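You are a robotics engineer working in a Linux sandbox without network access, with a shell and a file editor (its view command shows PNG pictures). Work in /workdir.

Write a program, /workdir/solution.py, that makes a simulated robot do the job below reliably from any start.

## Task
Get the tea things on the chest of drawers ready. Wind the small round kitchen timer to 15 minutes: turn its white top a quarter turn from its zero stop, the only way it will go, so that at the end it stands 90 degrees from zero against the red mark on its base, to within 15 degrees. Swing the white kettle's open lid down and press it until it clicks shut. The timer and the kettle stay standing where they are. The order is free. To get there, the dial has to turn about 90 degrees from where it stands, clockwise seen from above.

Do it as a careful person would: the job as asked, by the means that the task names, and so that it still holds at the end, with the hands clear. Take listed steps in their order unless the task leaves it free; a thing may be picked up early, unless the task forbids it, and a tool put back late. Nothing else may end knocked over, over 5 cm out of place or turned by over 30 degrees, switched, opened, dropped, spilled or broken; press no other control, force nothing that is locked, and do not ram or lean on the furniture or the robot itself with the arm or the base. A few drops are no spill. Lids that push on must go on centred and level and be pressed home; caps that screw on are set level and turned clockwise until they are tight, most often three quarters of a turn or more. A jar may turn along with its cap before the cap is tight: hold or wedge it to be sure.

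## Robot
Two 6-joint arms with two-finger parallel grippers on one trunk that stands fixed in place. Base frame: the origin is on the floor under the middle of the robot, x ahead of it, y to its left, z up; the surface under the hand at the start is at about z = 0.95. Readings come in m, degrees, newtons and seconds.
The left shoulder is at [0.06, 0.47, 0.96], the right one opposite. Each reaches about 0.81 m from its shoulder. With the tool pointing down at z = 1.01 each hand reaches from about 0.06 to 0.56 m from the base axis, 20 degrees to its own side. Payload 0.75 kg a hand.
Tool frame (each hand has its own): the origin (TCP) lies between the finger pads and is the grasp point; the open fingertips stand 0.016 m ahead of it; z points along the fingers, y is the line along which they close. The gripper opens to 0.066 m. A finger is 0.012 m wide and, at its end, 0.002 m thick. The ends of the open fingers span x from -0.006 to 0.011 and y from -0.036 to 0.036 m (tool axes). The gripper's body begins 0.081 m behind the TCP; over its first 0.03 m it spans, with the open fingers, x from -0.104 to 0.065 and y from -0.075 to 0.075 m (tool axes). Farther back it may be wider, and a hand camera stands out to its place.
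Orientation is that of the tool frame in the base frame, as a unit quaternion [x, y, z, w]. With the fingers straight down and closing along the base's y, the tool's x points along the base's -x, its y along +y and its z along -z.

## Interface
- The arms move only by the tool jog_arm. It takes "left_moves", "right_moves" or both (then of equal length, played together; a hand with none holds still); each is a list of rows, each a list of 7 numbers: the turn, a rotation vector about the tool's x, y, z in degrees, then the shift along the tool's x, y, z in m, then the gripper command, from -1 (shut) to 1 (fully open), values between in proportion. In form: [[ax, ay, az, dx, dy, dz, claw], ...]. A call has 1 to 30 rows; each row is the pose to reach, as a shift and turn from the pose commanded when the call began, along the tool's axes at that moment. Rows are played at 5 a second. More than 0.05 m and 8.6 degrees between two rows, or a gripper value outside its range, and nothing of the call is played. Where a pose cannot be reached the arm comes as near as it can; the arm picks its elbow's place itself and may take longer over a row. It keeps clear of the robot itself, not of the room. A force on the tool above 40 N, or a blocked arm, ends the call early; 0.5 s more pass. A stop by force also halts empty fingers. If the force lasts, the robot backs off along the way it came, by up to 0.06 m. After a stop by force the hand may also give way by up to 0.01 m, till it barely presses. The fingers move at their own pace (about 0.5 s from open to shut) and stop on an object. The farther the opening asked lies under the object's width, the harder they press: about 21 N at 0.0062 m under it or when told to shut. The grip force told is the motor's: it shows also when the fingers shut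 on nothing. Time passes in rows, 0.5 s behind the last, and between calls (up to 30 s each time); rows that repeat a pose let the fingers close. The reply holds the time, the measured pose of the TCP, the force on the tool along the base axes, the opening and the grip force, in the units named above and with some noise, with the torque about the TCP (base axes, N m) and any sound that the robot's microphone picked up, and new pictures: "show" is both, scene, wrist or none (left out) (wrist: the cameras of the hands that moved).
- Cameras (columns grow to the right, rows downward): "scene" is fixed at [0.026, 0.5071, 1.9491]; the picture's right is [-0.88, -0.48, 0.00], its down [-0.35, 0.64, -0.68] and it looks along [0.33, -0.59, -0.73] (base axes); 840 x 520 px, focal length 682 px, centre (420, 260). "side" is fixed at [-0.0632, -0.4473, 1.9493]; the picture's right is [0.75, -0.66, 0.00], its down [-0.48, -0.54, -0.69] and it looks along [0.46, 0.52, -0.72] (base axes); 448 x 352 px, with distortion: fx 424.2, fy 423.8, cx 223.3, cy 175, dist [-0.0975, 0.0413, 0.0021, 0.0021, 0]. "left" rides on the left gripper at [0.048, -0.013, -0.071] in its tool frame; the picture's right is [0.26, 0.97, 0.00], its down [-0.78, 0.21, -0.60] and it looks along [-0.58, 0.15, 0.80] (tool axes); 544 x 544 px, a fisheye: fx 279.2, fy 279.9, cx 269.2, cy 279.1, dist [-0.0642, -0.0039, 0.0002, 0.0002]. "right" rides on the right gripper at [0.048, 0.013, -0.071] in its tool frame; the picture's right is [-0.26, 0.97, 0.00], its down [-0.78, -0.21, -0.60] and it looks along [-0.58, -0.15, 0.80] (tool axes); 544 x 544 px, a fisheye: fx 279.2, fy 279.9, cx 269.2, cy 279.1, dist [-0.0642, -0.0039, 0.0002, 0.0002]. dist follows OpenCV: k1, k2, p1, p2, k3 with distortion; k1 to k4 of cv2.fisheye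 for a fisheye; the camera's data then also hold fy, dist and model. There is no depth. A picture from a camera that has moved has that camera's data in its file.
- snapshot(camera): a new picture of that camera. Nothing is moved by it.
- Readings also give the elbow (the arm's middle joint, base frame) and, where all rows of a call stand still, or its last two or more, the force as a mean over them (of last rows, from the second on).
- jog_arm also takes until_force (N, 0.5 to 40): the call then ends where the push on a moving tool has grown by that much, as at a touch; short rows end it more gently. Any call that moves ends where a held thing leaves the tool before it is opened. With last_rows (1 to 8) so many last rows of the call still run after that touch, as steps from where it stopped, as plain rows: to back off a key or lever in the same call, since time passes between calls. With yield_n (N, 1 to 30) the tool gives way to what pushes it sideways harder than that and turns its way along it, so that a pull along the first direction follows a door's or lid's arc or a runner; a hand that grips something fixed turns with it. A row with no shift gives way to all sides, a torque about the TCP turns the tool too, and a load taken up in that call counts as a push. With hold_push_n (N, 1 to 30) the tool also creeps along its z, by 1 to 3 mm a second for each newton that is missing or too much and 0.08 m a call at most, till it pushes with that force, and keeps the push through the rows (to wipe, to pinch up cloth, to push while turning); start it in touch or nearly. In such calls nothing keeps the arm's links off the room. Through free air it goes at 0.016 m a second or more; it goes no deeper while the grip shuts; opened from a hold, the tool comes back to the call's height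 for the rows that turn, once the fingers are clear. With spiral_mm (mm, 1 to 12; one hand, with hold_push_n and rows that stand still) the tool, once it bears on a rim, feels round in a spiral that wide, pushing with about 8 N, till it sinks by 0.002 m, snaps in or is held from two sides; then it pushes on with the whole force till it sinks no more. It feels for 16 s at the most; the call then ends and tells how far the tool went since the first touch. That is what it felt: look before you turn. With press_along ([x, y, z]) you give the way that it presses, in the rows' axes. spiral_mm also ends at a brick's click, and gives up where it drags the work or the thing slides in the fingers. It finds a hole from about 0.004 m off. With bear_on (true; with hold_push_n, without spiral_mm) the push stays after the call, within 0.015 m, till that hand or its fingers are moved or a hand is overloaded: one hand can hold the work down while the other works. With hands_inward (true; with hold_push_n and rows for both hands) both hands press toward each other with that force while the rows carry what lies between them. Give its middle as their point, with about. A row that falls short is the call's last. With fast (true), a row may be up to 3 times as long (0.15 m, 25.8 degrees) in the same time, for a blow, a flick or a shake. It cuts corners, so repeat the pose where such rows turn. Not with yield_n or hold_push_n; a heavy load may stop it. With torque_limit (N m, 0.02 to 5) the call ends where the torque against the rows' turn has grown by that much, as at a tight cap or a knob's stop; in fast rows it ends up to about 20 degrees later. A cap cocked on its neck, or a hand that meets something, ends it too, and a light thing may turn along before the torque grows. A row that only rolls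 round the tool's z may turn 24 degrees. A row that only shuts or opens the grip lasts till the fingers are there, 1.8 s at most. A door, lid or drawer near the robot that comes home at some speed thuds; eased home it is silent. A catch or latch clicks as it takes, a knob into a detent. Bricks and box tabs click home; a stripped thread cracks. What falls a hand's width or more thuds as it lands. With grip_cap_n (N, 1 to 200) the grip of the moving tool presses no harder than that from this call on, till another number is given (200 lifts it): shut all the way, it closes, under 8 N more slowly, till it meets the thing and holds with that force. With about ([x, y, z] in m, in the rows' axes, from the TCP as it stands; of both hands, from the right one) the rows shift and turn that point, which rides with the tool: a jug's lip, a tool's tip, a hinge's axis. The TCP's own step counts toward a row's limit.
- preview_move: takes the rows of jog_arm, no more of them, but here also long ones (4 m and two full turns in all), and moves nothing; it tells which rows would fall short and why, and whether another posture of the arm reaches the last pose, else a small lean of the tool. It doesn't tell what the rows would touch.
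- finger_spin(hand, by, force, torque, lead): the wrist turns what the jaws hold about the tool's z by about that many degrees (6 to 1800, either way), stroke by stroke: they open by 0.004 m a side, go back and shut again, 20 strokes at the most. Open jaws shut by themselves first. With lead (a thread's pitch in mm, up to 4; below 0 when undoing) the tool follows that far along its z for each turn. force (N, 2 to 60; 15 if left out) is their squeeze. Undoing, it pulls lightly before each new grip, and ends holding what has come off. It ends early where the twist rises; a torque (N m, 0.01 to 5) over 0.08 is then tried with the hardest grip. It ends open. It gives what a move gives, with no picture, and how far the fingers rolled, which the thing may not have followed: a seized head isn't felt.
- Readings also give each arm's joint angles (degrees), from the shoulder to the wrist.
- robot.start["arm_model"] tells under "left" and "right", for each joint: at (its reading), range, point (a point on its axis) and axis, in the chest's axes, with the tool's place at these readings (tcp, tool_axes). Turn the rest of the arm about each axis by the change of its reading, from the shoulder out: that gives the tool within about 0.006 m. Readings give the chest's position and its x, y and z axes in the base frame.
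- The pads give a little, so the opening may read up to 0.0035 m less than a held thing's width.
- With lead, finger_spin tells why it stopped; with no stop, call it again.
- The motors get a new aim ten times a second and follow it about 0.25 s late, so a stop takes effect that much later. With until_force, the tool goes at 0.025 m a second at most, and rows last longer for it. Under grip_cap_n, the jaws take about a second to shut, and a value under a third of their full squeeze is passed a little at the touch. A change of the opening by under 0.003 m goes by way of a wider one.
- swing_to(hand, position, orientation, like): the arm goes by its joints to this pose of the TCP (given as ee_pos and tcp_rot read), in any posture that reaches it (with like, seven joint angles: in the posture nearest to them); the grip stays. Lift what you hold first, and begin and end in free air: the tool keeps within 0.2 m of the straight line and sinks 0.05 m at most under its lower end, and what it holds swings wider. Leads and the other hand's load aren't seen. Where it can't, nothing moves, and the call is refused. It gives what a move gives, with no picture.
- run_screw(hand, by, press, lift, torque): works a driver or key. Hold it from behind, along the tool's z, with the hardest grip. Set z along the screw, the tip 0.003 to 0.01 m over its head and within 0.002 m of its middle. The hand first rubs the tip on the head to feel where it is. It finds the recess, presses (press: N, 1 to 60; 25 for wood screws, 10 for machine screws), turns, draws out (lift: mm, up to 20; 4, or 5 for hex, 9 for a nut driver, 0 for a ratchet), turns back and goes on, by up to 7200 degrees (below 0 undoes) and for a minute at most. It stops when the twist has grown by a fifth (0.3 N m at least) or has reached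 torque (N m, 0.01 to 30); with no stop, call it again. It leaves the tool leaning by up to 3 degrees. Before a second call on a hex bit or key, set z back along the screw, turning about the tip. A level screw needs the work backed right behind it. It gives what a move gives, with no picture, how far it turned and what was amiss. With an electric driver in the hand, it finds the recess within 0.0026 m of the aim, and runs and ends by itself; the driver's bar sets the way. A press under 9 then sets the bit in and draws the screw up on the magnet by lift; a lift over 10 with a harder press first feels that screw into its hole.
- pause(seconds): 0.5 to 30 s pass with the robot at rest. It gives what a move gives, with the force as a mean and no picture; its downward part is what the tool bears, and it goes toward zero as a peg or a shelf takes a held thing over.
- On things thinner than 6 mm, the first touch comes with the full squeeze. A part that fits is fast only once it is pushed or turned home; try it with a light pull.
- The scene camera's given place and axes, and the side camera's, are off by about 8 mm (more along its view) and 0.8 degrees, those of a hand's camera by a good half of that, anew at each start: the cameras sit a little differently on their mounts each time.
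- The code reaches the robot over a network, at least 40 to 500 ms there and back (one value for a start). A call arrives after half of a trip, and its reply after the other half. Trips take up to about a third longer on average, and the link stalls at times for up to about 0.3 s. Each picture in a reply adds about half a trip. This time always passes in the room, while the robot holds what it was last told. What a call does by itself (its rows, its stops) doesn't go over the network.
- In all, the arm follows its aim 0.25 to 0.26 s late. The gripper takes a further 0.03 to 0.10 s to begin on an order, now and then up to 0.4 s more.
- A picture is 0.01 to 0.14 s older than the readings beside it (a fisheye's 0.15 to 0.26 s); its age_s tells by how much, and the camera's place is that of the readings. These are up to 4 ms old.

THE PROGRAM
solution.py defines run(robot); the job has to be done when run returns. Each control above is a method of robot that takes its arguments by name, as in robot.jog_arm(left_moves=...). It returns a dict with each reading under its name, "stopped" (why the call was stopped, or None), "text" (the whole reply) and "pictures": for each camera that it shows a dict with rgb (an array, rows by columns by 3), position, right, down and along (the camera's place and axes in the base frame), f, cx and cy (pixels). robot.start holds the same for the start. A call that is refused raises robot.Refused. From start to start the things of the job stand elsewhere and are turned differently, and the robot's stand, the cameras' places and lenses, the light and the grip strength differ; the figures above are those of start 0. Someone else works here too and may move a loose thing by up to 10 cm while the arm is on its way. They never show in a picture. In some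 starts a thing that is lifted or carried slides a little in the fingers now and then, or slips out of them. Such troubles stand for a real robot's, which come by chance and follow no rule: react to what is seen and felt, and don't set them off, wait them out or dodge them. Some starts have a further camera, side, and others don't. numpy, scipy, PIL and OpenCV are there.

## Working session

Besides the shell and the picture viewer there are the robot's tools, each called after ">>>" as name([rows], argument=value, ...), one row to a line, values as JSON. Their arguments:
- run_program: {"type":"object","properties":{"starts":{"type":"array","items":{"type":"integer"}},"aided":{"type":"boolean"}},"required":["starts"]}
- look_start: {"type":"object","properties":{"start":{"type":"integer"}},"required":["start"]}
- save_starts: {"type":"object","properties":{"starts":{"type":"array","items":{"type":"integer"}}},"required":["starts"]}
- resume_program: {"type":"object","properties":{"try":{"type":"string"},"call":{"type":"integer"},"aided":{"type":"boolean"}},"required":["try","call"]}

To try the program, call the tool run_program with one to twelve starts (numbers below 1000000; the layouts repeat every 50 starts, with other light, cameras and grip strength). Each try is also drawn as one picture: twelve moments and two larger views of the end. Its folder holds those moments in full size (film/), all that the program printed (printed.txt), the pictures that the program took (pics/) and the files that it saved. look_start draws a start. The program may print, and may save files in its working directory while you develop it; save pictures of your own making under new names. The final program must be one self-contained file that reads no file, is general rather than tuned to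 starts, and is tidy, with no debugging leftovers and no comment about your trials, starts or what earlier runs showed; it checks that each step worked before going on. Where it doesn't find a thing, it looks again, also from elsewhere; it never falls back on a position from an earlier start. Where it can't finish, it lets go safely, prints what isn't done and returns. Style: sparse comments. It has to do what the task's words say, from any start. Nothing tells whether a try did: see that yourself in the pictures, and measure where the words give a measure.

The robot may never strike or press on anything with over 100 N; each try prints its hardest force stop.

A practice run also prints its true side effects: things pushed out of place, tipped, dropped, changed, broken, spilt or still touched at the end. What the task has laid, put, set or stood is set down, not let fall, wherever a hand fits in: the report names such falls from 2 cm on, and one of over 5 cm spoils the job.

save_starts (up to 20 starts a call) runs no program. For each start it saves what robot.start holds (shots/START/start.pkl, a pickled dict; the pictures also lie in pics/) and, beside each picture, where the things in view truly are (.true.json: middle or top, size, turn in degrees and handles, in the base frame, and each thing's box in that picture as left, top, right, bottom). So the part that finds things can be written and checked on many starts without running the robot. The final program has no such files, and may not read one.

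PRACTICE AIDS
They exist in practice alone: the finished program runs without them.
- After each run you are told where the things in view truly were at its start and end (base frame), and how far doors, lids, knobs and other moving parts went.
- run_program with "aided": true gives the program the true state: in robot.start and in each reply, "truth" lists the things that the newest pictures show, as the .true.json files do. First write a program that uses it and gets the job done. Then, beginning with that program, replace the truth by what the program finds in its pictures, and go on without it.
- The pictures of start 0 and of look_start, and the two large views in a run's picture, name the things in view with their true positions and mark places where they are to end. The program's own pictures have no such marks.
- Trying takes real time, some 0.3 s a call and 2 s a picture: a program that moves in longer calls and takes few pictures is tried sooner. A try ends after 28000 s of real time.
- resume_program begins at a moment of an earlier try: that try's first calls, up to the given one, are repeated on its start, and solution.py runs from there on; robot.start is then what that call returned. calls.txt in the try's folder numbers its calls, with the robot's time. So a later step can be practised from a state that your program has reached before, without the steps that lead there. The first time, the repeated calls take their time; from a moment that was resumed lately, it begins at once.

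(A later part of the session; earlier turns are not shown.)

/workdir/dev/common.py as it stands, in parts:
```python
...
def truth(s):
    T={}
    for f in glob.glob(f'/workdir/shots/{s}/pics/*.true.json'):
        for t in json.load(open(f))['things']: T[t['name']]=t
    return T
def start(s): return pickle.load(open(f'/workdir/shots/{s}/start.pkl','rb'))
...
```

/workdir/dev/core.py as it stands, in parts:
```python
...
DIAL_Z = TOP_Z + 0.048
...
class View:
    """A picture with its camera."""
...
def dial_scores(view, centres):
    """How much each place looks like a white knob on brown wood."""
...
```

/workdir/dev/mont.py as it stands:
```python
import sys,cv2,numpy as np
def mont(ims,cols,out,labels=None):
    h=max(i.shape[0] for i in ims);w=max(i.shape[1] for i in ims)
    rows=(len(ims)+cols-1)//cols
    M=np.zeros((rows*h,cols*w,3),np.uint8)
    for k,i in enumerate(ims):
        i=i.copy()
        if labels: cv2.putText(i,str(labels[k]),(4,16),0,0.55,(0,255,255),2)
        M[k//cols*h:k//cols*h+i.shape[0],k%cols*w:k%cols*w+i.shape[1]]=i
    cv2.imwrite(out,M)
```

```bash
cd /workdir; cat dev/hand0.py; cat dev/e5.py; cat dev/common.py; cat dev/show.py; nproc
```

```text
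import pickle
LOG=[]
DOWN = Rot.from_quat([0, 1, 0, 0])
def tool_frame(heading, lean):
    return Rot.from_euler("ZY", [heading, -lean], degrees=True) * DOWN
class Hand:
    def __init__(s,robot,side):
        s.robot,s.side,s.claw=robot,side,1.0
        s.skew=Rot.identity();s.mount=None
        s.take(robot.start);s.aim=s.p.copy(),s.Rr
        s.shoulder=np.array([0.06,0.47 if side=='left' else -0.47,0.96])
    def take(s,r):
        s.r=r
        s.p=np.array(r[s.side+'_ee_pos']);s.Rr=Rot.from_quat(r[s.side+'_tcp_rot'])
    @property
    def R(s): return s.skew*s.Rr
    def play(s,poses,tag='',**kw):
        p0,R0=s.aim
        rows=[[*(R0.inv()*R).as_rotvec(degrees=True),*R0.inv().apply(p-p0),s.claw] for p,R in poses]
        r=s.robot.jog_arm(**{s.side+'_moves':[[float(x) for x in q] for q in rows]},**kw)
        s.take(r);s.aim=(s.p.copy(),s.Rr) if r['stopped'] else poses[-1]
        s.say(tag);return r
    def say(s,tag):
        r=s.r;g=lambda k:r[s.side+'_'+k]
        print(tag,'t',r['clock'],'p',s.p,'lead',((s.aim[0]-s.p)*1000).round(1),'rv',(s.R*DOWN.inv()).as_euler('ZYX',degrees=True).round(1),'F',g('wrist_force'),'Tz',g('wrist_torque')[2],'w',g('grip_width'),g('finger_force'),
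          [l for l in r['text'].split('\n') if not l.startswith(('left_','right_','chest','clock','left joints','right joints'))])
    def line(s,p,R,step=.04,turn=8,hold=0,**kw):
        p0,R0=s.aim;w=(R*R0.inv()).as_rotvec()
        n=int(max(1,np.ceil(np.linalg.norm(p-p0)/step),np.ceil(np.degrees(np.linalg.norm(w))/turn)))
        poses=[(p0+(p-p0)*k/n,Rot.from_rotvec(w*k/n)*R0) for k in range(1,n+1)]
        return s.play(poses+poses[-1:]*hold,**kw)
    def move(s,p,R,**kw): return s.line(np.array(p),s.skew.inv()*R,**kw)
    def trim(s,p,R,**kw): return s.line(s.aim[0]+p-s.p,s.skew.inv()*R*s.Rr.inv()*s.aim[1],**kw)
    def look(s,tag=''):
        r=s.robot.snapshot(camera=s.side)
        LOG.append(dict(tag=tag,side=s.side,pic=r['pictures'][s.side],p=s.p,q=s.Rr.as_quat(),skew=s.skew.as_quat(),truth=r.get('truth'),j=s.r[s.side+'_joint angles']))
        pickle.dump(LOG,open('log.pkl','wb'))
        print('  look',tag,[[t[k] for k in('centre','now','yaw','tilt') if k in t] for t in r.get('truth',[]) if t['name'] in('dial','kitchen timer')])
        v=View(r['pictures'][s.side])
        if s.mount is None:
            s.mount,q=fit_mount(v.placed(s.Rr.inv().apply(v.position-s.p),s.Rr.inv().apply(v.axes)));print('mount',q)
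        return v.placed(s.p+s.R.apply(s.mount.position),s.R.apply(s.mount.axes))
def locate(v,c,span=.04):
    g=np.arange(-span,span,.004);C=c+np.array([[a,b,0] for a in g for b in g]);s=dial_scores(v,C);c0=C[s.argmax()]
    x,on=fit_edges(v,v.rgb[...,2],lambda x:dial_outline(v,x),c0,c0,np.full(3,.02),(14,7,4,3))
    print('   dial',x.round(4),s.max().round(2),on.mean().round(2))
    return x
def run(robot):
    np.set_printoptions(suppress=True)
    T={t['name']:t for t in robot.start['truth']}
    c=np.array(T['dial']['centre'])
    h=Hand(robot,'left' if c[1]>0 else 'right')
    az=np.degrees(np.arctan2(*(c-h.shoulder)[1::-1]))
    obs=[]
    for z in (.17,.07):
        h.move(c+[0,0,z],tool_frame(az+45,12),hold=1)
        x=locate(h.look('z'),c);obs.append((h.p,x-h.p))
    a=obs[0][1]-obs[1][1];b=obs[1][0]-obs[0][0]
    h.skew=Rot.from_rotvec(np.cross(unit(a),unit(b)));print('skew',h.skew.as_rotvec(degrees=True))
    c=obs[1][0]+h.skew.apply(obs[1][1])
    for lean,press in((0,4),(25,6),(0,8)):
        print('=== lean',lean,'press',press)
        R=tool_frame(az+45,lean)
        h.move(c+[0,0,0.06]-R.apply(TIPS),R)
        h.move(c+[0,0,0.04]-R.apply(TIPS),R)
        for z in(.026,.016,.009,-.002):
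            c=locate(h.look('servo'),c,.012)
            print('   in tool',((h.R.inv().apply(c-h.p)-TIPS)*1000).round(1))
            h.trim(c+[0,0,z]-R.apply(TIPS),R,step=.005,tag=str(z))
        c=locate(h.look('in'),c,.012)
        print('   in tool',((h.R.inv().apply(c-h.p)-TIPS)*1000).round(1))
        h.claw=-1;h.play([h.aim]*2,tag='shut');h.look('shut')
        ax=h.R.inv().apply(-UP)
        kw=dict(hold_push_n=press,press_along=[float(x) for x in ax],about=[float(x) for x in TIPS])
        def raw(rows,tag):
            r=robot.jog_arm(**{h.side+'_moves':[[float(x) for x in q] for q in rows]},**kw);h.take(r);h.aim=h.p.copy(),h.Rr;h.say(tag)
        raw([[0,0,0,0,0,0,-1]]*6,'press');h.look('press')
        raw([[*(ax*k*4.5),0,0,0,-1] for k in [0,0,*range(1,21),20]],'turn');c=locate(h.look('turn'),c,.012)
        print('   in tool',((h.R.inv().apply(c-h.p)-TIPS)*1000).round(1))
        h.line(h.aim[0]+[0,0,.004],h.aim[1],step=.004,tag='unpress');h.look('unpress')
        h.claw=1;h.play([h.aim]*2,tag='open');c=locate(h.look('open'),c,.012)
        print('   in tool',((h.R.inv().apply(c-h.p)-TIPS)*1000).round(1))
        h.line(h.aim[0]+[0,0,.07],h.aim[1],step=.01,tag='up');c=locate(h.look('up'),c,.02)
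import json,glob,pickle,numpy as np
def truth(s):
    T={}
    for f in glob.glob(f'/workdir/shots/{s}/pics/*.true.json'):
        for t in json.load(open(f))['things']: T[t['name']]=t
    return T
def start(s): return pickle.load(open(f'/workdir/shots/{s}/start.pkl','rb'))
import cv2
from mont import mont
class Cam:
    def __init__(s,d):
        s.p=np.array(d['position'],float);s.R=np.array([d['right'],d['down'],d['along']],float)
        s.f=np.array([d['f'],d.get('fy',d['f'])]);s.c=np.array([d['cx'],d['cy']]);s.k=np.array(d.get('dist',np.zeros(5)),float);s.fish=d.get('model')=='fisheye';s.rgb=d.get('rgb')
    def project(s,P):
        q=(np.asarray(P,float)-s.p)@s.R.T
        if s.fish:
            r=np.hypot(q[...,0],q[...,1])+1e-12;t=np.arctan2(r,q[...,2]);k=s.k
            xy=q[...,:2]*(t*(1+k[0]*t**2+k[1]*t**4+k[2]*t**6+k[3]*t**8)/r)[...,None]
        else:
            x,y=q[...,0]/q[...,2],q[...,1]/q[...,2];k1,k2,p1,p2,k3=s.k;r=x*x+y*y;g=1+k1*r+k2*r*r+k3*r**3
            xy=np.stack([x*g+2*p1*x*y+p2*(r+2*x*x),y*g+p1*(r+2*y*y)+2*p2*x*y],-1)
        return xy*s.f+s.c
def ring(c,r,z,n=48):
    a=np.linspace(0,2*np.pi,n,endpoint=False);return np.stack([c[0]+r*np.cos(a),c[1]+r*np.sin(a),z+0*a],1)
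def dots(im,uv,col=(0,255,0),k=1):
    for u in np.reshape(uv,(-1,2)):
        if np.all(np.abs(u)<1e4): cv2.circle(im,tuple(np.round(((u+.5)*k-.5)*8).astype(int)),8,col,-1,cv2.LINE_AA,3)
import sys
from common import *
L=pickle.load(open(sys.argv[1]+'/log.pkl','rb'))
idx=eval(sys.argv[2]) if len(sys.argv)>2 else range(len(L))
k=float(sys.argv[3]) if len(sys.argv)>3 else .75
mont([cv2.resize(L[i]['pic']['rgb'][:,:,::-1],None,fx=k,fy=k,interpolation=cv2.INTER_AREA) for i in idx],int(1700/544/k),'m0.png',[L[i]['tag'] for i in idx])
2
```

```bash
cd /workdir/dev; cat mont.py; cat k1.py; python -c "
from common import *
import json
T=truth(0)
for k,v in T.items(): print(k,v)
s=start(0);print(s.keys());print(s['arm_model']['right'])
mont([start(i)['pictures']['scene']['rgb'][:,:,::-1] for i in (0,7,10,25)],2,'m0.png',['0','7','10','25'])
"
```

```text
import sys,cv2,numpy as np
def mont(ims,cols,out,labels=None):
    h=max(i.shape[0] for i in ims);w=max(i.shape[1] for i in ims)
    rows=(len(ims)+cols-1)//cols
    M=np.zeros((rows*h,cols*w,3),np.uint8)
    for k,i in enumerate(ims):
        i=i.copy()
        if labels: cv2.putText(i,str(labels[k]),(4,16),0,0.55,(0,255,255),2)
        M[k//cols*h:k//cols*h+i.shape[0],k%cols*w:k%cols*w+i.shape[1]]=i
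    cv2.imwrite(out,M)
from common import *
from core import *
def lidpts(pv,a,u,v,n):
    a=np.radians(a);return pv+np.stack([v,u*np.cos(a)-n*np.sin(a),u*np.sin(a)+n*np.cos(a)],-1)
ims=[]
for s in (5,8,13,17,27,28,33,18):
    T=truth(s);v=View(start(s)['pictures']['scene']);pv=np.array(T['kettle lid']['pivot']);c=pv+[0,.062,0]
    t=np.linspace(0,2*np.pi,40,endpoint=False)
    lid=lidpts(pv,81.8,np.minimum(.062+.06*np.cos(t),.112),.06*np.sin(t),0*t+.000)
    knob=lidpts(pv,81.8,.0745+.011*np.cos(t[::4]),.011*np.sin(t[::4]),0*t[::4]+.026)
    b={t['name']:t for t in json.load(open(f'../shots/{s}/pics/000_scene.true.json'))['things']}['kettle lid']['box']
    ol=lambda x:(lambda e:(e[0]+x,e[1]*np.sign(dot(e[1],e[0]-e[0].mean(0)))[:,None]))(v.edge(lid,np.roll(lid,-1,0)-np.roll(lid,1,0)))
    u=v.project(lid);x0=np.array([b[0]+b[2],b[1]+b[3]])/2-(u.max(0)+u.min(0))/2
    x,on=fit_edges(v,v.rgb[...,0],ol,x0,x0,np.full(2,10.),(4,3))
    print(s,x)
    P=np.vstack([lid,knob,ring(c,.062,1.145),ring(c,.077,.975),ring(c,.073,.962)])
    u=v.project(P)+x;m=((u.max(0)+u.min(0))/2).astype(int)-[65,110]
    im=cv2.copyMakeBorder(start(s)['pictures']['scene']['rgb'][:,:,::-1],0,100,0,100,0)
    im=cv2.resize(im[m[1]:m[1]+220,m[0]:m[0]+130],None,fx=3.8,fy=3.8,interpolation=cv2.INTER_CUBIC);dots(im,u-m,k=3.8);ims.append(im)
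mont(ims,4,'m0.png')
ims=[]
S=np.array([[4,35,10,8],[4,-35,10,8],[0,45,-20,18],[0,-45,-20,18],[0,52,-55,28],[0,-52,-55,28],[0,50,-95,32],[0,-50,-95,32],[48,0,-85,22],[-80,0,-110,36],[0,0,-140,45],[0,0,-200,40]])/1000
for s in (5,17,9,14,3,11):
    d=start(s);v=View(d['pictures']['scene']);R=Rot.from_quat(d['right_tcp_rot']);P=R.apply(S[:,:3])+d['right_ee_pos'];u=v.project(P)
    T=truth(s);b={t['name']:t for t in json.load(open(f'../shots/{s}/pics/000_scene.true.json'))['things']}['sponge']['box']
    u+=np.array([b[0]+b[2],b[1]+b[3]])/2-v.project(np.array(T['sponge']['centre']))
    m=u.mean(0).astype(int)-[90,90];im=cv2.copyMakeBorder(d['pictures']['scene']['rgb'][:,:,::-1],100,0,0,0,0)
    im=cv2.resize(im[m[1]+100:m[1]+270,m[0]:m[0]+170],None,fx=3,fy=3,interpolation=cv2.INTER_CUBIC)
    for q,p,r in zip(u,P,S[:,3]):cv2.circle(im,tuple(((q-m)*3).astype(int)),int(3*r*v.focal[0]/((p-v.position)@v.axes[2])),(0,255,0))
    ims.append(im)
mont(ims,3,'m1.png')
dial {'name': 'dial', 'centre': [0.299, 0.093, 0.998], 'moves': 'turns', 'axis': [0.0, 0.0, -1.0], 'pivot': [0.299, 0.093, 0.989], 'now': 0.0, 'shut_open': [0.0, 355.0], 'box': [-10, 123, 30, 191]}
kettle lid {'name': 'kettle lid', 'centre': [0.551, -0.113, 1.206], 'handles': [[0.55, -0.134, 1.226]], 'moves': 'turns', 'axis': [1.0, 0.0, 0.0], 'pivot': [0.55, -0.122, 1.149], 'now': 81.8, 'shut_open': [0.0, 82.0]}
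sponge {'name': 'sponge', 'centre': [0.355, -0.416, 0.966], 'corners': [[0.391, -0.456, 0.953], [0.378, -0.367, 0.953], [0.319, -0.376, 0.967], [0.332, -0.465, 0.979]], 'top_z': 0.982}
wood cleaner bottle trigger {'name': 'wood cleaner bottle trigger', 'centre': [0.565, -0.473, 1.175], 'handles': [[0.565, -0.466, 1.17]], 'moves': 'turns', 'axis': [-1.0, 0.0, 0.0], 'pivot': [0.565, -0.477, 1.198], 'now': -0.0, 'shut_open': [0.0, 20.0]}
wood cleaner bottle {'name': 'wood cleaner bottle', 'centre': [0.565, -0.51, 1.085], 'size': [0.111, 0.058, 0.27], 'yaw': -90.0, 'tilt': 0, 'foot_top_z': [0.95, 1.22]}
kitchen timer {'name': 'kitchen timer', 'centre': [0.299, 0.093, 0.967], 'size': [0.062, 0.062, 0.034], 'yaw': -55.0, 'tilt': 0, 'foot_top_z': [0.95, 0.984], 'box': [-7, 115, 46, 190]}
kettle switch {'name': 'kettle switch', 'centre': [0.453, -0.115, 0.972], 'handles': [[0.449, -0.118, 0.976]], 'moves': 'turns', 'axis': [0.5, -0.87, 0.0], 'pivot': [0.487, -0.096, 0.972], 'now': 0.0, 'shut_open': [0.0, 14.0]}
dict_keys(['stopped', 'text', 'clock', 'left_ee_pos', 'left_tcp_rot', 'left_wrist_force', 'left_wrist_torque', 'left_grip_width', 'left_finger_force', 'left_joint angles', 'left_elbow', 'right_ee_pos', 'right_tcp_rot', 'right_wrist_force', 'right_wrist_torque', 'right_grip_width', 'right_finger_force', 'right_joint angles', 'right_elbow', 'chest position', 'chest axes', 'pictures', 'arm_model'])
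{'at': [-0.06, -19.27, 0.0, 90.82, -0.07, 108.94, 0.17], 'range': [[-175.0, 175.0], [-104.0, 70.0], [0.0, 0.0], [2.0, 178.0], [-175.0, 175.0], [-105.0, 126.0], [-175.0, 175.0]], 'point': [[0.06, -0.47, -0.0481], [0.06, -0.47, 0.0], [0.06, -0.47, 0.0], [0.0172, -0.47, 0.3028], [0.2069, -0.4702, 0.3662], [0.3018, -0.4703, 0.3978], [0.3009, -0.4704, 0.2931]], 'axis': [[0.0, 0.0, 1.0], [0.0011, 1.0, 0.0], [0.0, 0.0, 0.0], [0.0011, 1.0, 0.0], [0.9486, -0.001, 0.3165], [0.0014, 1.0, -0.0011], [-0.0084, -0.0011, -1.0]], 'slides': [False, False, False, False, False, False, False], 'tcp': [0.3002, -0.4705, 0.1981], 'tool_axes': [[-1.0, 0.0051, 0.0076], [0.0051, 1.0, -0.0011], [-0.0076, -0.0011, -1.0]]}
```

View /workdir/dev/m0.png

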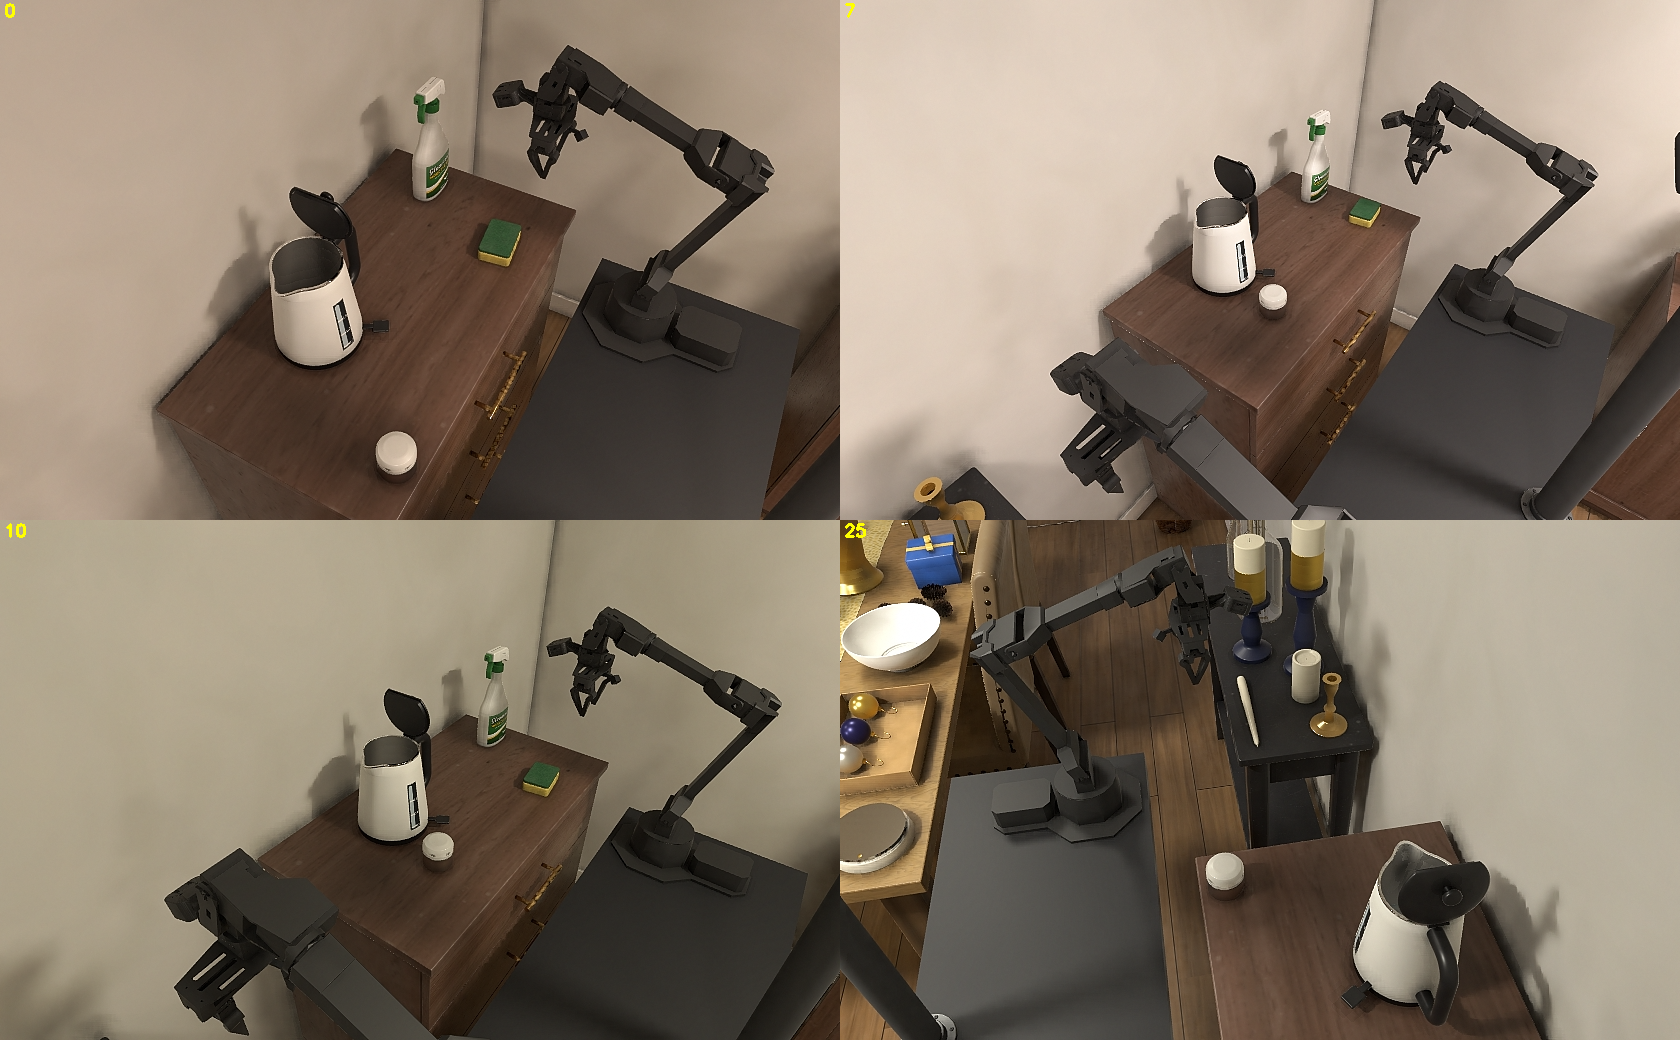

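```bash
cd /workdir/dev; cat > t1.py <<'E'
from common import *
from core import *
import time
np.set_printoptions(suppress=True,precision=3)
C=np.array([[x,y,DIAL_Z] for x in np.arange(.15,.75,.006) for y in np.arange(-.65,.65,.006)])
for s in range(40):
    T=truth(s);c=np.array(T['dial']['centre']);o=[]
    for cam in ('scene','side'):
        v=View(start(s)['pictures'][cam]);t=time.time()
        sc=dial_scores(v,C);b=C[sc.argmax()];far=np.linalg.norm(C-c,axis=1)>.07
        o.append(f"{cam} {sc.max():.2f} err {((b-c)[:2]*1000).round()} other {sc[far].max():.2f} at {C[far][sc[far].argmax()][:2]}")
    print(s,*o,round(time.time()-t,2))
E
python t1.py; python -c "
from common import *
mont([cv2.resize(start(i)['pictures']['scene']['rgb'][:,:,::-1],None,fx=.45,fy=.45,interpolation=cv2.INTER_AREA) for i in range(40)],5,'m0.png',list(map(str,range(40))))
"
```

```text
0 scene 1.00 err [-11.   1.] other 0.57 at [ 0.588 -0.53 ] side 1.00 err [ 1. -5.] other 0.58 at [0.576 0.01 ] 0.11
1 scene 1.00 err [17. -1.] other 0.58 at [ 0.564 -0.344] side 1.00 err [5. 5.] other 0.58 at [ 0.534 -0.086] 0.11
2 scene 1.00 err [-3. 17.] other 0.53 at [0.468 0.34 ] side 1.00 err [-3. -7.] other 0.65 at [ 0.57 -0.47] 0.12
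3 scene 1.00 err [ 5. -4.] other 0.63 at [ 0.564 -0.41 ] side 1.00 err [29. -4.] other 0.61 at [ 0.582 -0.41 ] 0.11
4 scene 1.00 err [-5. 16.] other 0.68 at [0.186 0.304] side 1.00 err [1. 4.] other 0.56 at [0.612 0.118] 0.12
5 scene 1.00 err [-11. -12.] other 0.67 at [ 0.546 -0.374] side 1.00 err [13.  6.] other 0.69 at [0.414 0.388] 0.12
6 scene 1.00 err [-16.   3.] other 0.66 at [ 0.54  -0.356] side 1.00 err [14. -9.] other 0.59 at [ 0.594 -0.074] 0.11
7 scene 1.00 err [  5. -12.] other 0.55 at [ 0.654 -0.188] side 1.00 err [-7. -6.] other 0.57 at [0.402 0.196] 0.11
8 scene 1.00 err [ -4. -27.] other 0.59 at [ 0.702 -0.434] side 1.00 err [-4.  3.] other 0.52 at [0.36  0.196] 0.11
9 scene 1.00 err [ 21. -18.] other 0.65 at [ 0.588 -0.446] side 1.00 err [3. 6.] other 0.56 at [0.486 0.346] 0.12
10 scene 1.00 err [-7. 21.] other 0.50 at [0.498 0.022] side 1.00 err [-7. -3.] other 0.57 at [ 0.594 -0.53 ] 0.11
11 scene 1.00 err [-16.  -8.] other 0.65 at [ 0.534 -0.416] side 1.00 err [-4. 10.] other 0.56 at [0.528 0.058] 0.12
12 scene 1.00 err [-32.   3.] other 0.58 at [ 0.564 -0.488] side 1.00 err [-2. -9.] other 0.60 at [0.462 0.298] 0.12
13 scene 1.00 err [-6. -7.] other 0.54 at [0.534 0.046] side 1.00 err [  6. -13.] other 0.57 at [ 0.552 -0.416] 0.11
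14 scene 1.00 err [-12.  -7.] other 0.68 at [ 0.534 -0.41 ] side 1.00 err [ 0. -7.] other 0.60 at [ 0.546 -0.422] 0.11
15 scene 0.99 err [-6. 23.] other 0.67 at [0.432 0.34 ] side 1.00 err [ 6. -7.] other 0.60 at [ 0.552 -0.422] 0.12
16 scene 1.00 err [-10.  -2.] other 0.52 at [0.516 0.574] side 1.00 err [8. 4.] other 0.64 at [ 0.564 -0.452] 0.12
17 scene 1.00 err [9. 9.] other 0.68 at [ 0.576 -0.404] side 1.00 err [3. 9.] other 0.59 at [0.474 0.34 ] 0.12
18 scene 1.00 err [-19.  -6.] other 0.59 at [0.336 0.292] side 1.00 err [-13.  12.] other 0.61 at [0.174 0.358] 0.11
19 scene 1.00 err [-32.   5.] other 0.62 at [ 0.564 -0.464] side 1.00 err [-14.   5.] other 0.66 at [ 0.546 -0.398] 0.11
20 scene 1.00 err [-3. 18.] other 0.54 at [0.528 0.058] side 1.00 err [-9.  6.] other 0.58 at [ 0.534 -0.386] 0.11
21 scene 1.00 err [7. 2.] other 0.52 at [0.546 0.058] side 1.00 err [-5. -4.] other 0.63 at [ 0.54 -0.41] 0.12
22 scene 1.00 err [19. -9.] other 0.61 at [ 0.57  -0.176] side 1.00 err [-11.   3.] other 0.58 at [0.336 0.208] 0.12
23 scene 1.00 err [ -1. -24.] other 0.66 at [ 0.564 -0.44 ] side 1.00 err [-7.  0.] other 0.61 at [ 0.63  -0.452] 0.12
24 scene 1.00 err [26. 15.] other 0.68 at [ 0.588 -0.398] side 1.00 err [2. 3.] other 0.62 at [ 0.552 -0.398] 0.11
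25 scene 1.00 err [12. -9.] other 0.53 at [0.6   0.196] side 1.00 err [ 0. -3.] other 0.66 at [ 0.564 -0.458] 0.11
26 scene 1.00 err [  9. -21.] other 0.63 at [ 0.576 -0.47 ] side 1.00 err [-15.  -9.] other 0.56 at [ 0.336 -0.452] 0.11
27 scene 1.00 err [-19.  -5.] other 0.71 at [ 0.588 -0.074] side 1.00 err [-13.   1.] other 0.54 at [ 0.678 -0.242] 0.11
28 scene 1.00 err [-10. -22.] other 0.55 at [ 0.618 -0.548] side 1.00 err [-4. 14.] other 0.65 at [ 0.564 -0.41 ] 0.11
29 scene 1.00 err [1. 0.] other 0.59 at [ 0.558 -0.386] side 1.00 err [-17. -12.] other 0.57 at [0.432 0.598] 0.11
30 scene 1.00 err [-6.  2.] other 0.60 at [ 0.534 -0.392] side 0.93 err [-12.  14.] other 0.62 at [ 0.516 -0.362] 0.11
31 scene 1.00 err [19.  9.] other 0.59 at [ 0.57  -0.344] side 1.00 err [-5.  9.] other 0.65 at [0.432 0.364] 0.1
32 scene 0.94 err [ -6. -32.] other 0.63 at [0.408 0.376] side 1.00 err [-6. -8.] other 0.64 at [ 0.546 -0.368] 0.11
33 scene 1.00 err [ 17. -11.] other 0.57 at [ 0.57  -0.428] side 1.00 err [ -1. -17.] other 0.65 at [ 0.696 -0.368] 0.12
34 scene 1.00 err [ -2. -13.] other 0.65 at [ 0.552 -0.428] side 1.00 err [-8. 11.] other 0.52 at [0.336 0.262] 0.13
35 scene 1.00 err [ 19. -13.] other 0.59 at [ 0.558 -0.158] side 1.00 err [ 1. -7.] other 0.64 at [ 0.408 -0.44 ] 0.13
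36 scene 1.00 err [  8. -16.] other 0.59 at [ 0.57 -0.38] side 0.91 err [ -4. -16.] other 0.63 at [ 0.606 -0.104] 0.11
37 scene 1.00 err [-4. -1.] other 0.63 at [ 0.564 -0.386] side 1.00 err [ 8. -7.] other 0.58 at [ 0.708 -0.152] 0.13
38 scene 1.00 err [ 13. -25.] other 0.58 at [ 0.624 -0.494] side 1.00 err [13.  5.] other 0.56 at [0.396 0.208] 0.12
39 scene 1.00 err [-7. 11.] other 0.59 at [ 0.696 -0.398] side 1.00 err [-7. -1.] other 0.58 at [0.522 0.646] 0.12
```

View /workdir/dev/m0.png

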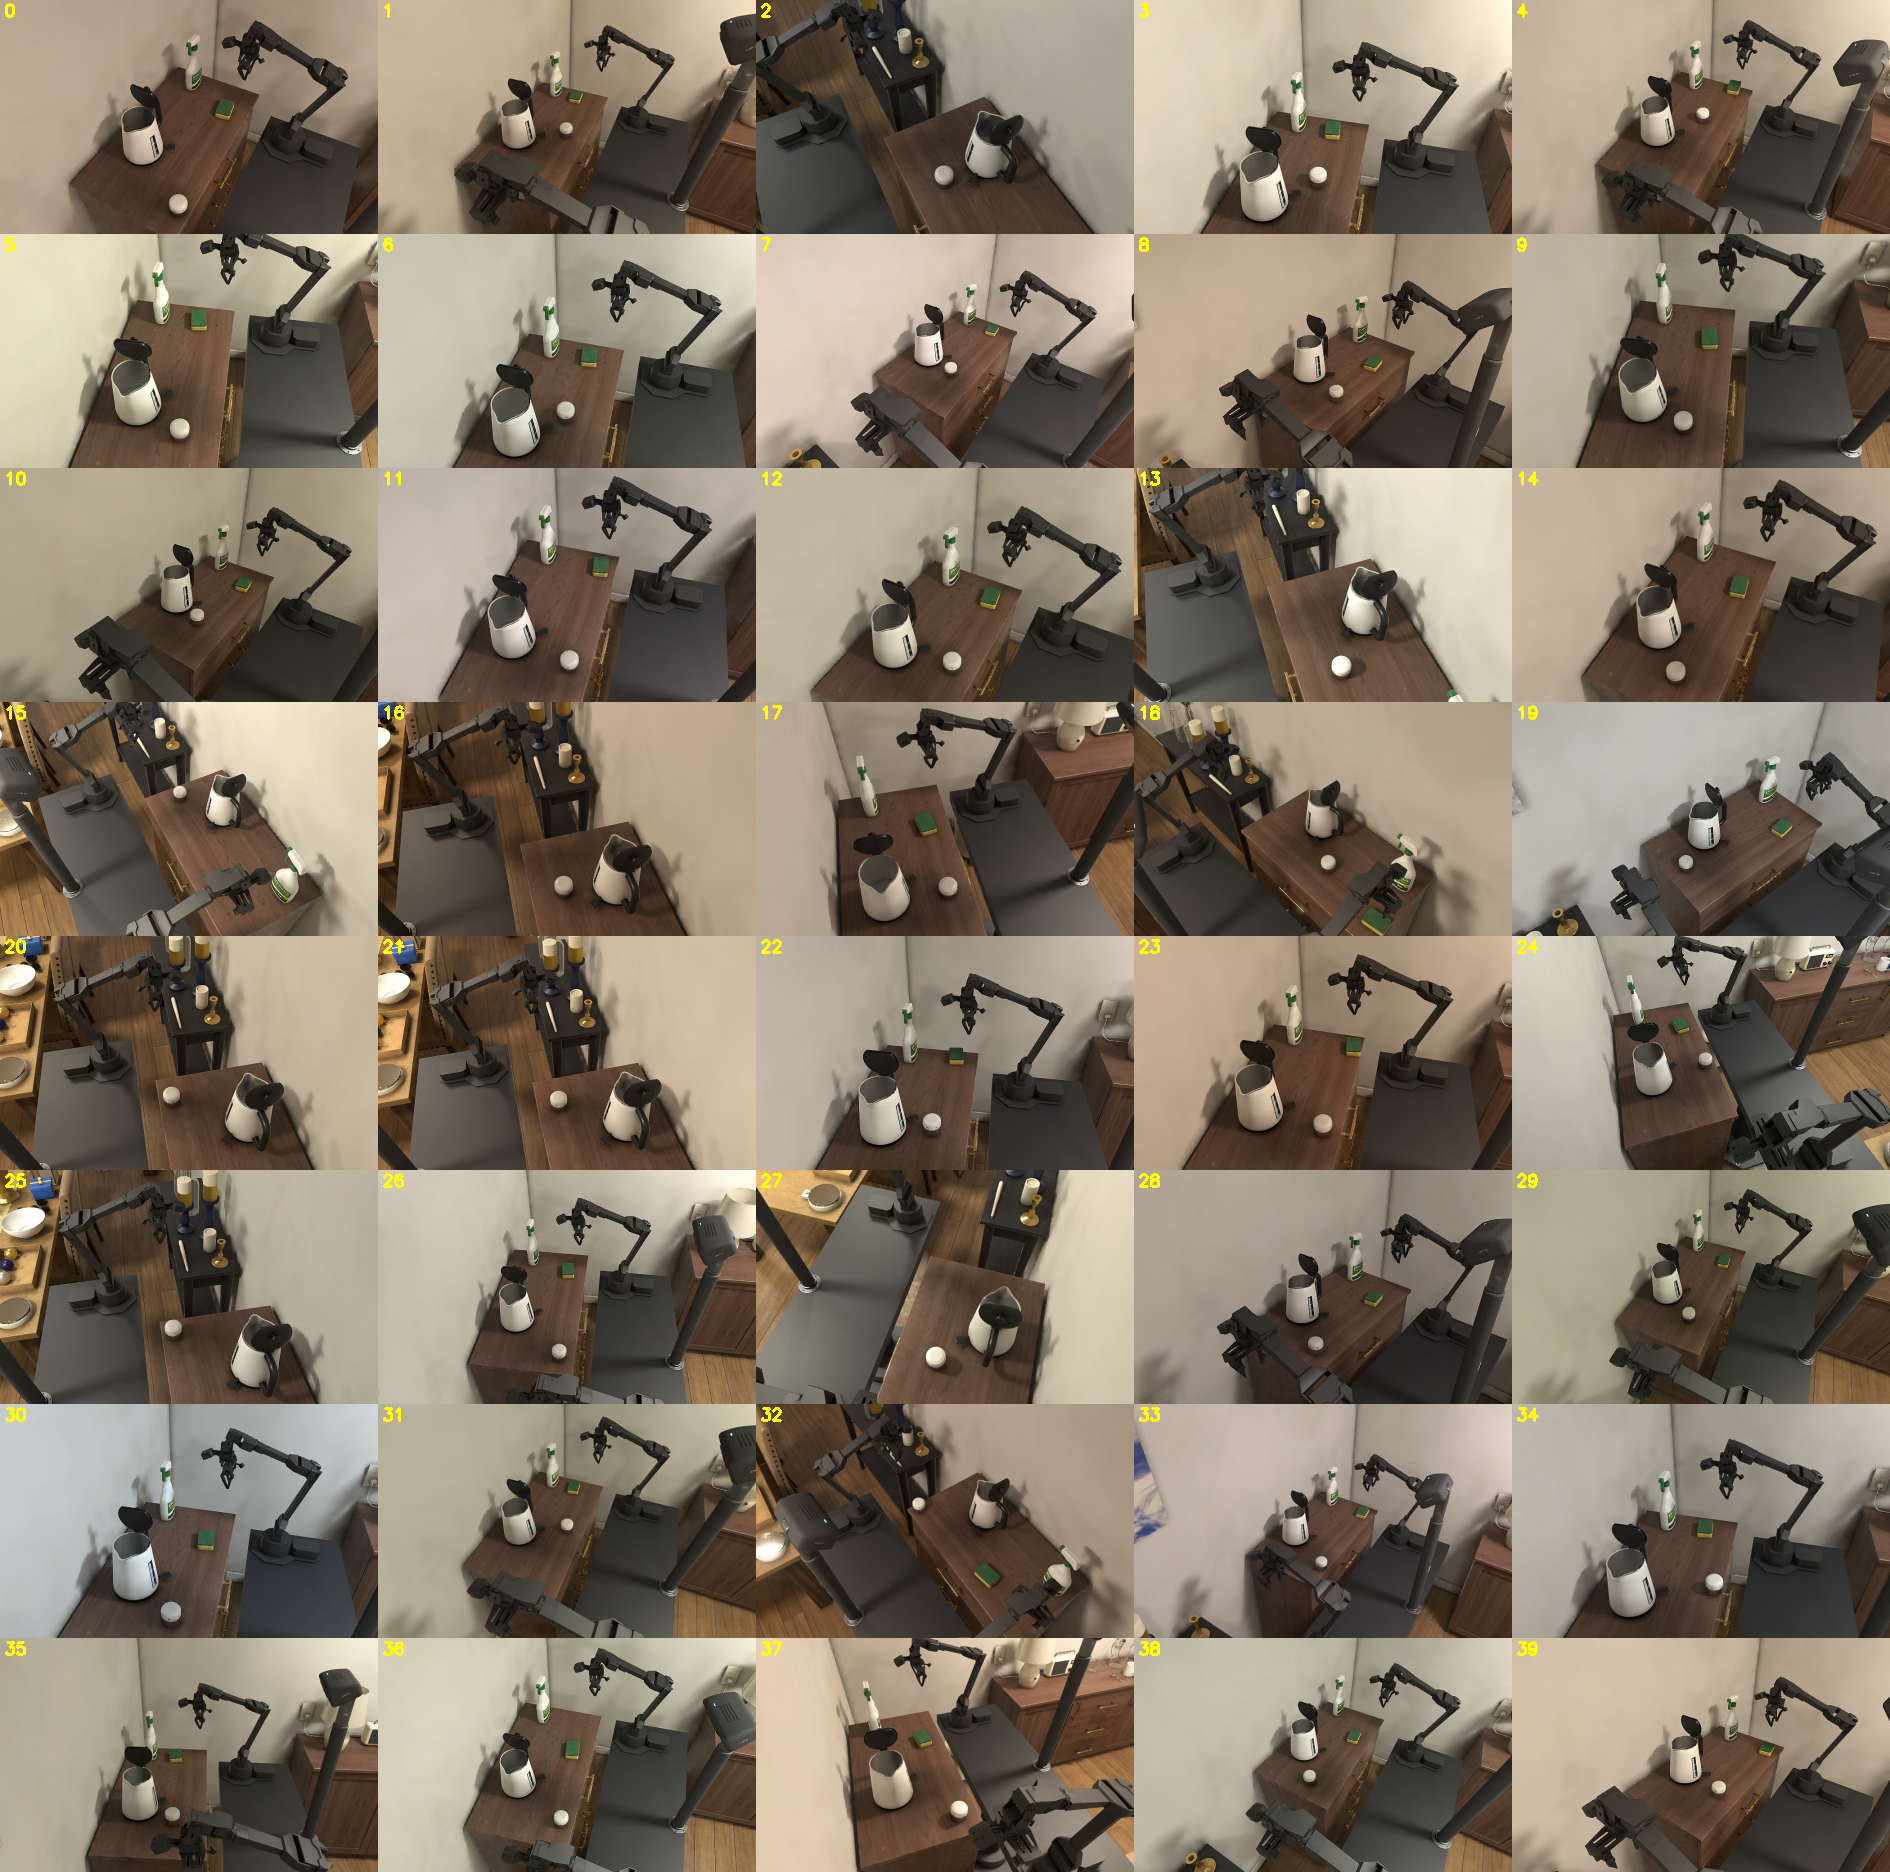

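```bash
cd /workdir/dev; cat d1.py d3.py; python d3.py; python -c "
from common import *
d=[]
for s in range(40):
    T=truth(s)
    c=np.array(T['dial']['centre'][:2])
    d.append([np.linalg.norm(c-T[k]['centre'][:2]) if k in T else 9 for k in ('wood cleaner bottle','sponge','kettle switch')])
print(np.sort(np.array(d),0)[:5])
"
```

```text
from common import *
import core
from core import *
np.set_printoptions(suppress=True,precision=4,linewidth=200)
D=[]
for run in('005_start25','005_start34'):
    L=pickle.load(open(f'../runs/{run}/log.pkl','rb'))
    Ms=[]
    for l in L:
        v=View(l['pic']);R=Rot.from_quat(l['q']);p=l['p']
        m,q=fit_mount(v.placed(R.inv().apply(v.position-p),R.inv().apply(v.axes)));Ms.append((q,m))
        if len(Ms)<8:print(l['tag'],R.inv().apply(v.position-p),m.position,m.project(TIPS),q)
    m=max(Ms,key=lambda a:a[0])[1]
    for l in L:
        R=Rot.from_quat(l['q']);p=l['p'];v=View(l['pic']).placed(p+R.apply(m.position),R.apply(m.axes))
        c=np.array([t for t in l['truth'] if t['name']=='dial'][0]['centre'])
        g=np.arange(-.04,.04,.004);C=c+np.array([[a,b,0] for a in g for b in g]);s=dial_scores(v,C);c0=C[s.argmax()]
        x,on=fit_edges(v,v.rgb[...,2],lambda x:dial_outline(v,x),c0,c0,np.full(3,.02),(14,7,4,3))
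        D.append(dict(run=run,tag=l['tag'],v=v,x=np.r_[x,0,0],c=c,p=p,R=R,j=l['j']))
        print(l['tag'],s.max().round(2),on.mean().round(2),x-c)
P0=np.array([[30.0, -13.0], [30.0, -2.0], [28.5, 7.0], [27,9],[20.0, 14.0]]) / 1000
core.DIAL_PROFILE=P0.copy()
def ol(d,x): return dial_outline(d['v'],x[:3],unit(np.r_[x[3:],1]))
from scipy.sparse import lil_matrix
from scipy.optimize._numdiff import approx_derivative
for r in(6,4,3,2):
    Q=[]
    for d in D:
        u,n=ol(d,d['x']);s=np.arange(-r,r+.01,.125);q=u[:,None]+n[:,None]*s[:,None];G=d['v'].rgb[...,2]
        g=sample(G,q+n[:,None])-sample(G,q-n[:,None]);i=g.argmax(1);Q.append(q[np.arange(len(u)),i])
    nv=P0.size
    def res(z):
        core.DIAL_PROFILE=z[:nv].reshape(-1,2);out=[]
        for d,q,x in zip(D,Q,z[nv:].reshape(-1,5)):
            u,n=ol(d,x);e=dot(u-q,n)/r*4
            out.append(np.r_[np.sign(e)*np.sqrt(np.log1p(e*e))*1.5,(x[:3]-d['c'])/.01,x[3:]/.06])
        return np.r_[np.concatenate(out),(z[:nv]-P0.ravel())/np.r_[.00001,.00001,np.full(nv-2,.002)]]
    z=np.r_[core.DIAL_PROFILE.ravel(),np.concatenate([d['x'] for d in D])];m=69
    S=lil_matrix((m*len(D)+nv,len(z)));S[:,:nv]=1
    for i in range(len(D)):S[i*m:i*m+m,nv+5*i:nv+5*i+5]=1
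    S=S.tocsr()
    o=least_squares(res,z,jac=lambda z:approx_derivative(res,z,method='2-point',abs_step=1e-6,sparsity=S).toarray(),x_scale=.003,max_nfev=15)
    res(o.x)
    for d,x in zip(D,o.x[nv:].reshape(-1,5)):d['x']=x
    print(o.cost,core.DIAL_PROFILE.ravel()*1000)
ims=[]
for d in D:
    x=d['x'];print(d['run'],d['tag'],((x[:3]-d['c'])*1000).round(1),'tool',(d['R'].inv().apply(x[:3]-d['c'])*1000).round(1),np.degrees(x[3:]).round(1))
    u,n=ol(d,x);c=u.mean(0).astype(int)-100;im=cv2.resize(d['v'].rgb[:,:,::-1].astype(np.uint8),None,fx=2,fy=2);dots(im,u,k=2)
    if 'back' in d['tag']:ims.append(im[2*c[1]:2*c[1]+400,2*c[0]:2*c[0]+400][::-1,::-1])
mont(ims,5,'m0.png',[d['tag'] for d in D if 'back' in d['tag']])
pickle.dump(D,open('d1.pkl','wb'))
from common import *
from core import *
D=pickle.load(open('d1.pkl','rb'))
ims=[]
for d in D:
    if 'back' not in d['tag']:continue
    v=d['v'];x0=d['x'];ol=lambda x:dial_outline(v,x[:3],unit(np.r_[x[3:],1]))
    x,on=fit_edges(v,v.rgb[...,2],ol,x0,np.r_[x0[:3],0,0],np.array([.02,.02,.02,.05,.05]),(7,4,3))
    ax=unit(np.r_[x[3:],1]);T=Rot.from_rotvec(np.cross(UP,ax))
    mark={'005_start25':92,'005_start34':87}[d['run']]
    a=np.radians(mark+np.arange(-30,330,.2));z=np.arange(.001,-.024,-.00025)
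    n=np.stack([np.cos(a),np.sin(a),0*a],1)
    P=x[:3]+(n[None]*.031+z[:,None,None]*UP)@T.as_matrix().T
    uv=v.project(P);im=np.stack([sample(v.rgb[...,k],uv) for k in(2,1,0)],-1)
    im*=(dot(unit(v.position-P),n)>0)[...,None]
    ims.append(im.astype(np.uint8))
mont(ims,1,'m0.png')
[[0.30083218 0.29937602 0.07696753]
 [0.30464405 0.29942779 0.09486833]
 [0.3313397  0.30216552 0.10262553]
 [0.35171722 0.31038686 0.10857716]
 [0.35435575 0.31171782 0.11287161]]
```

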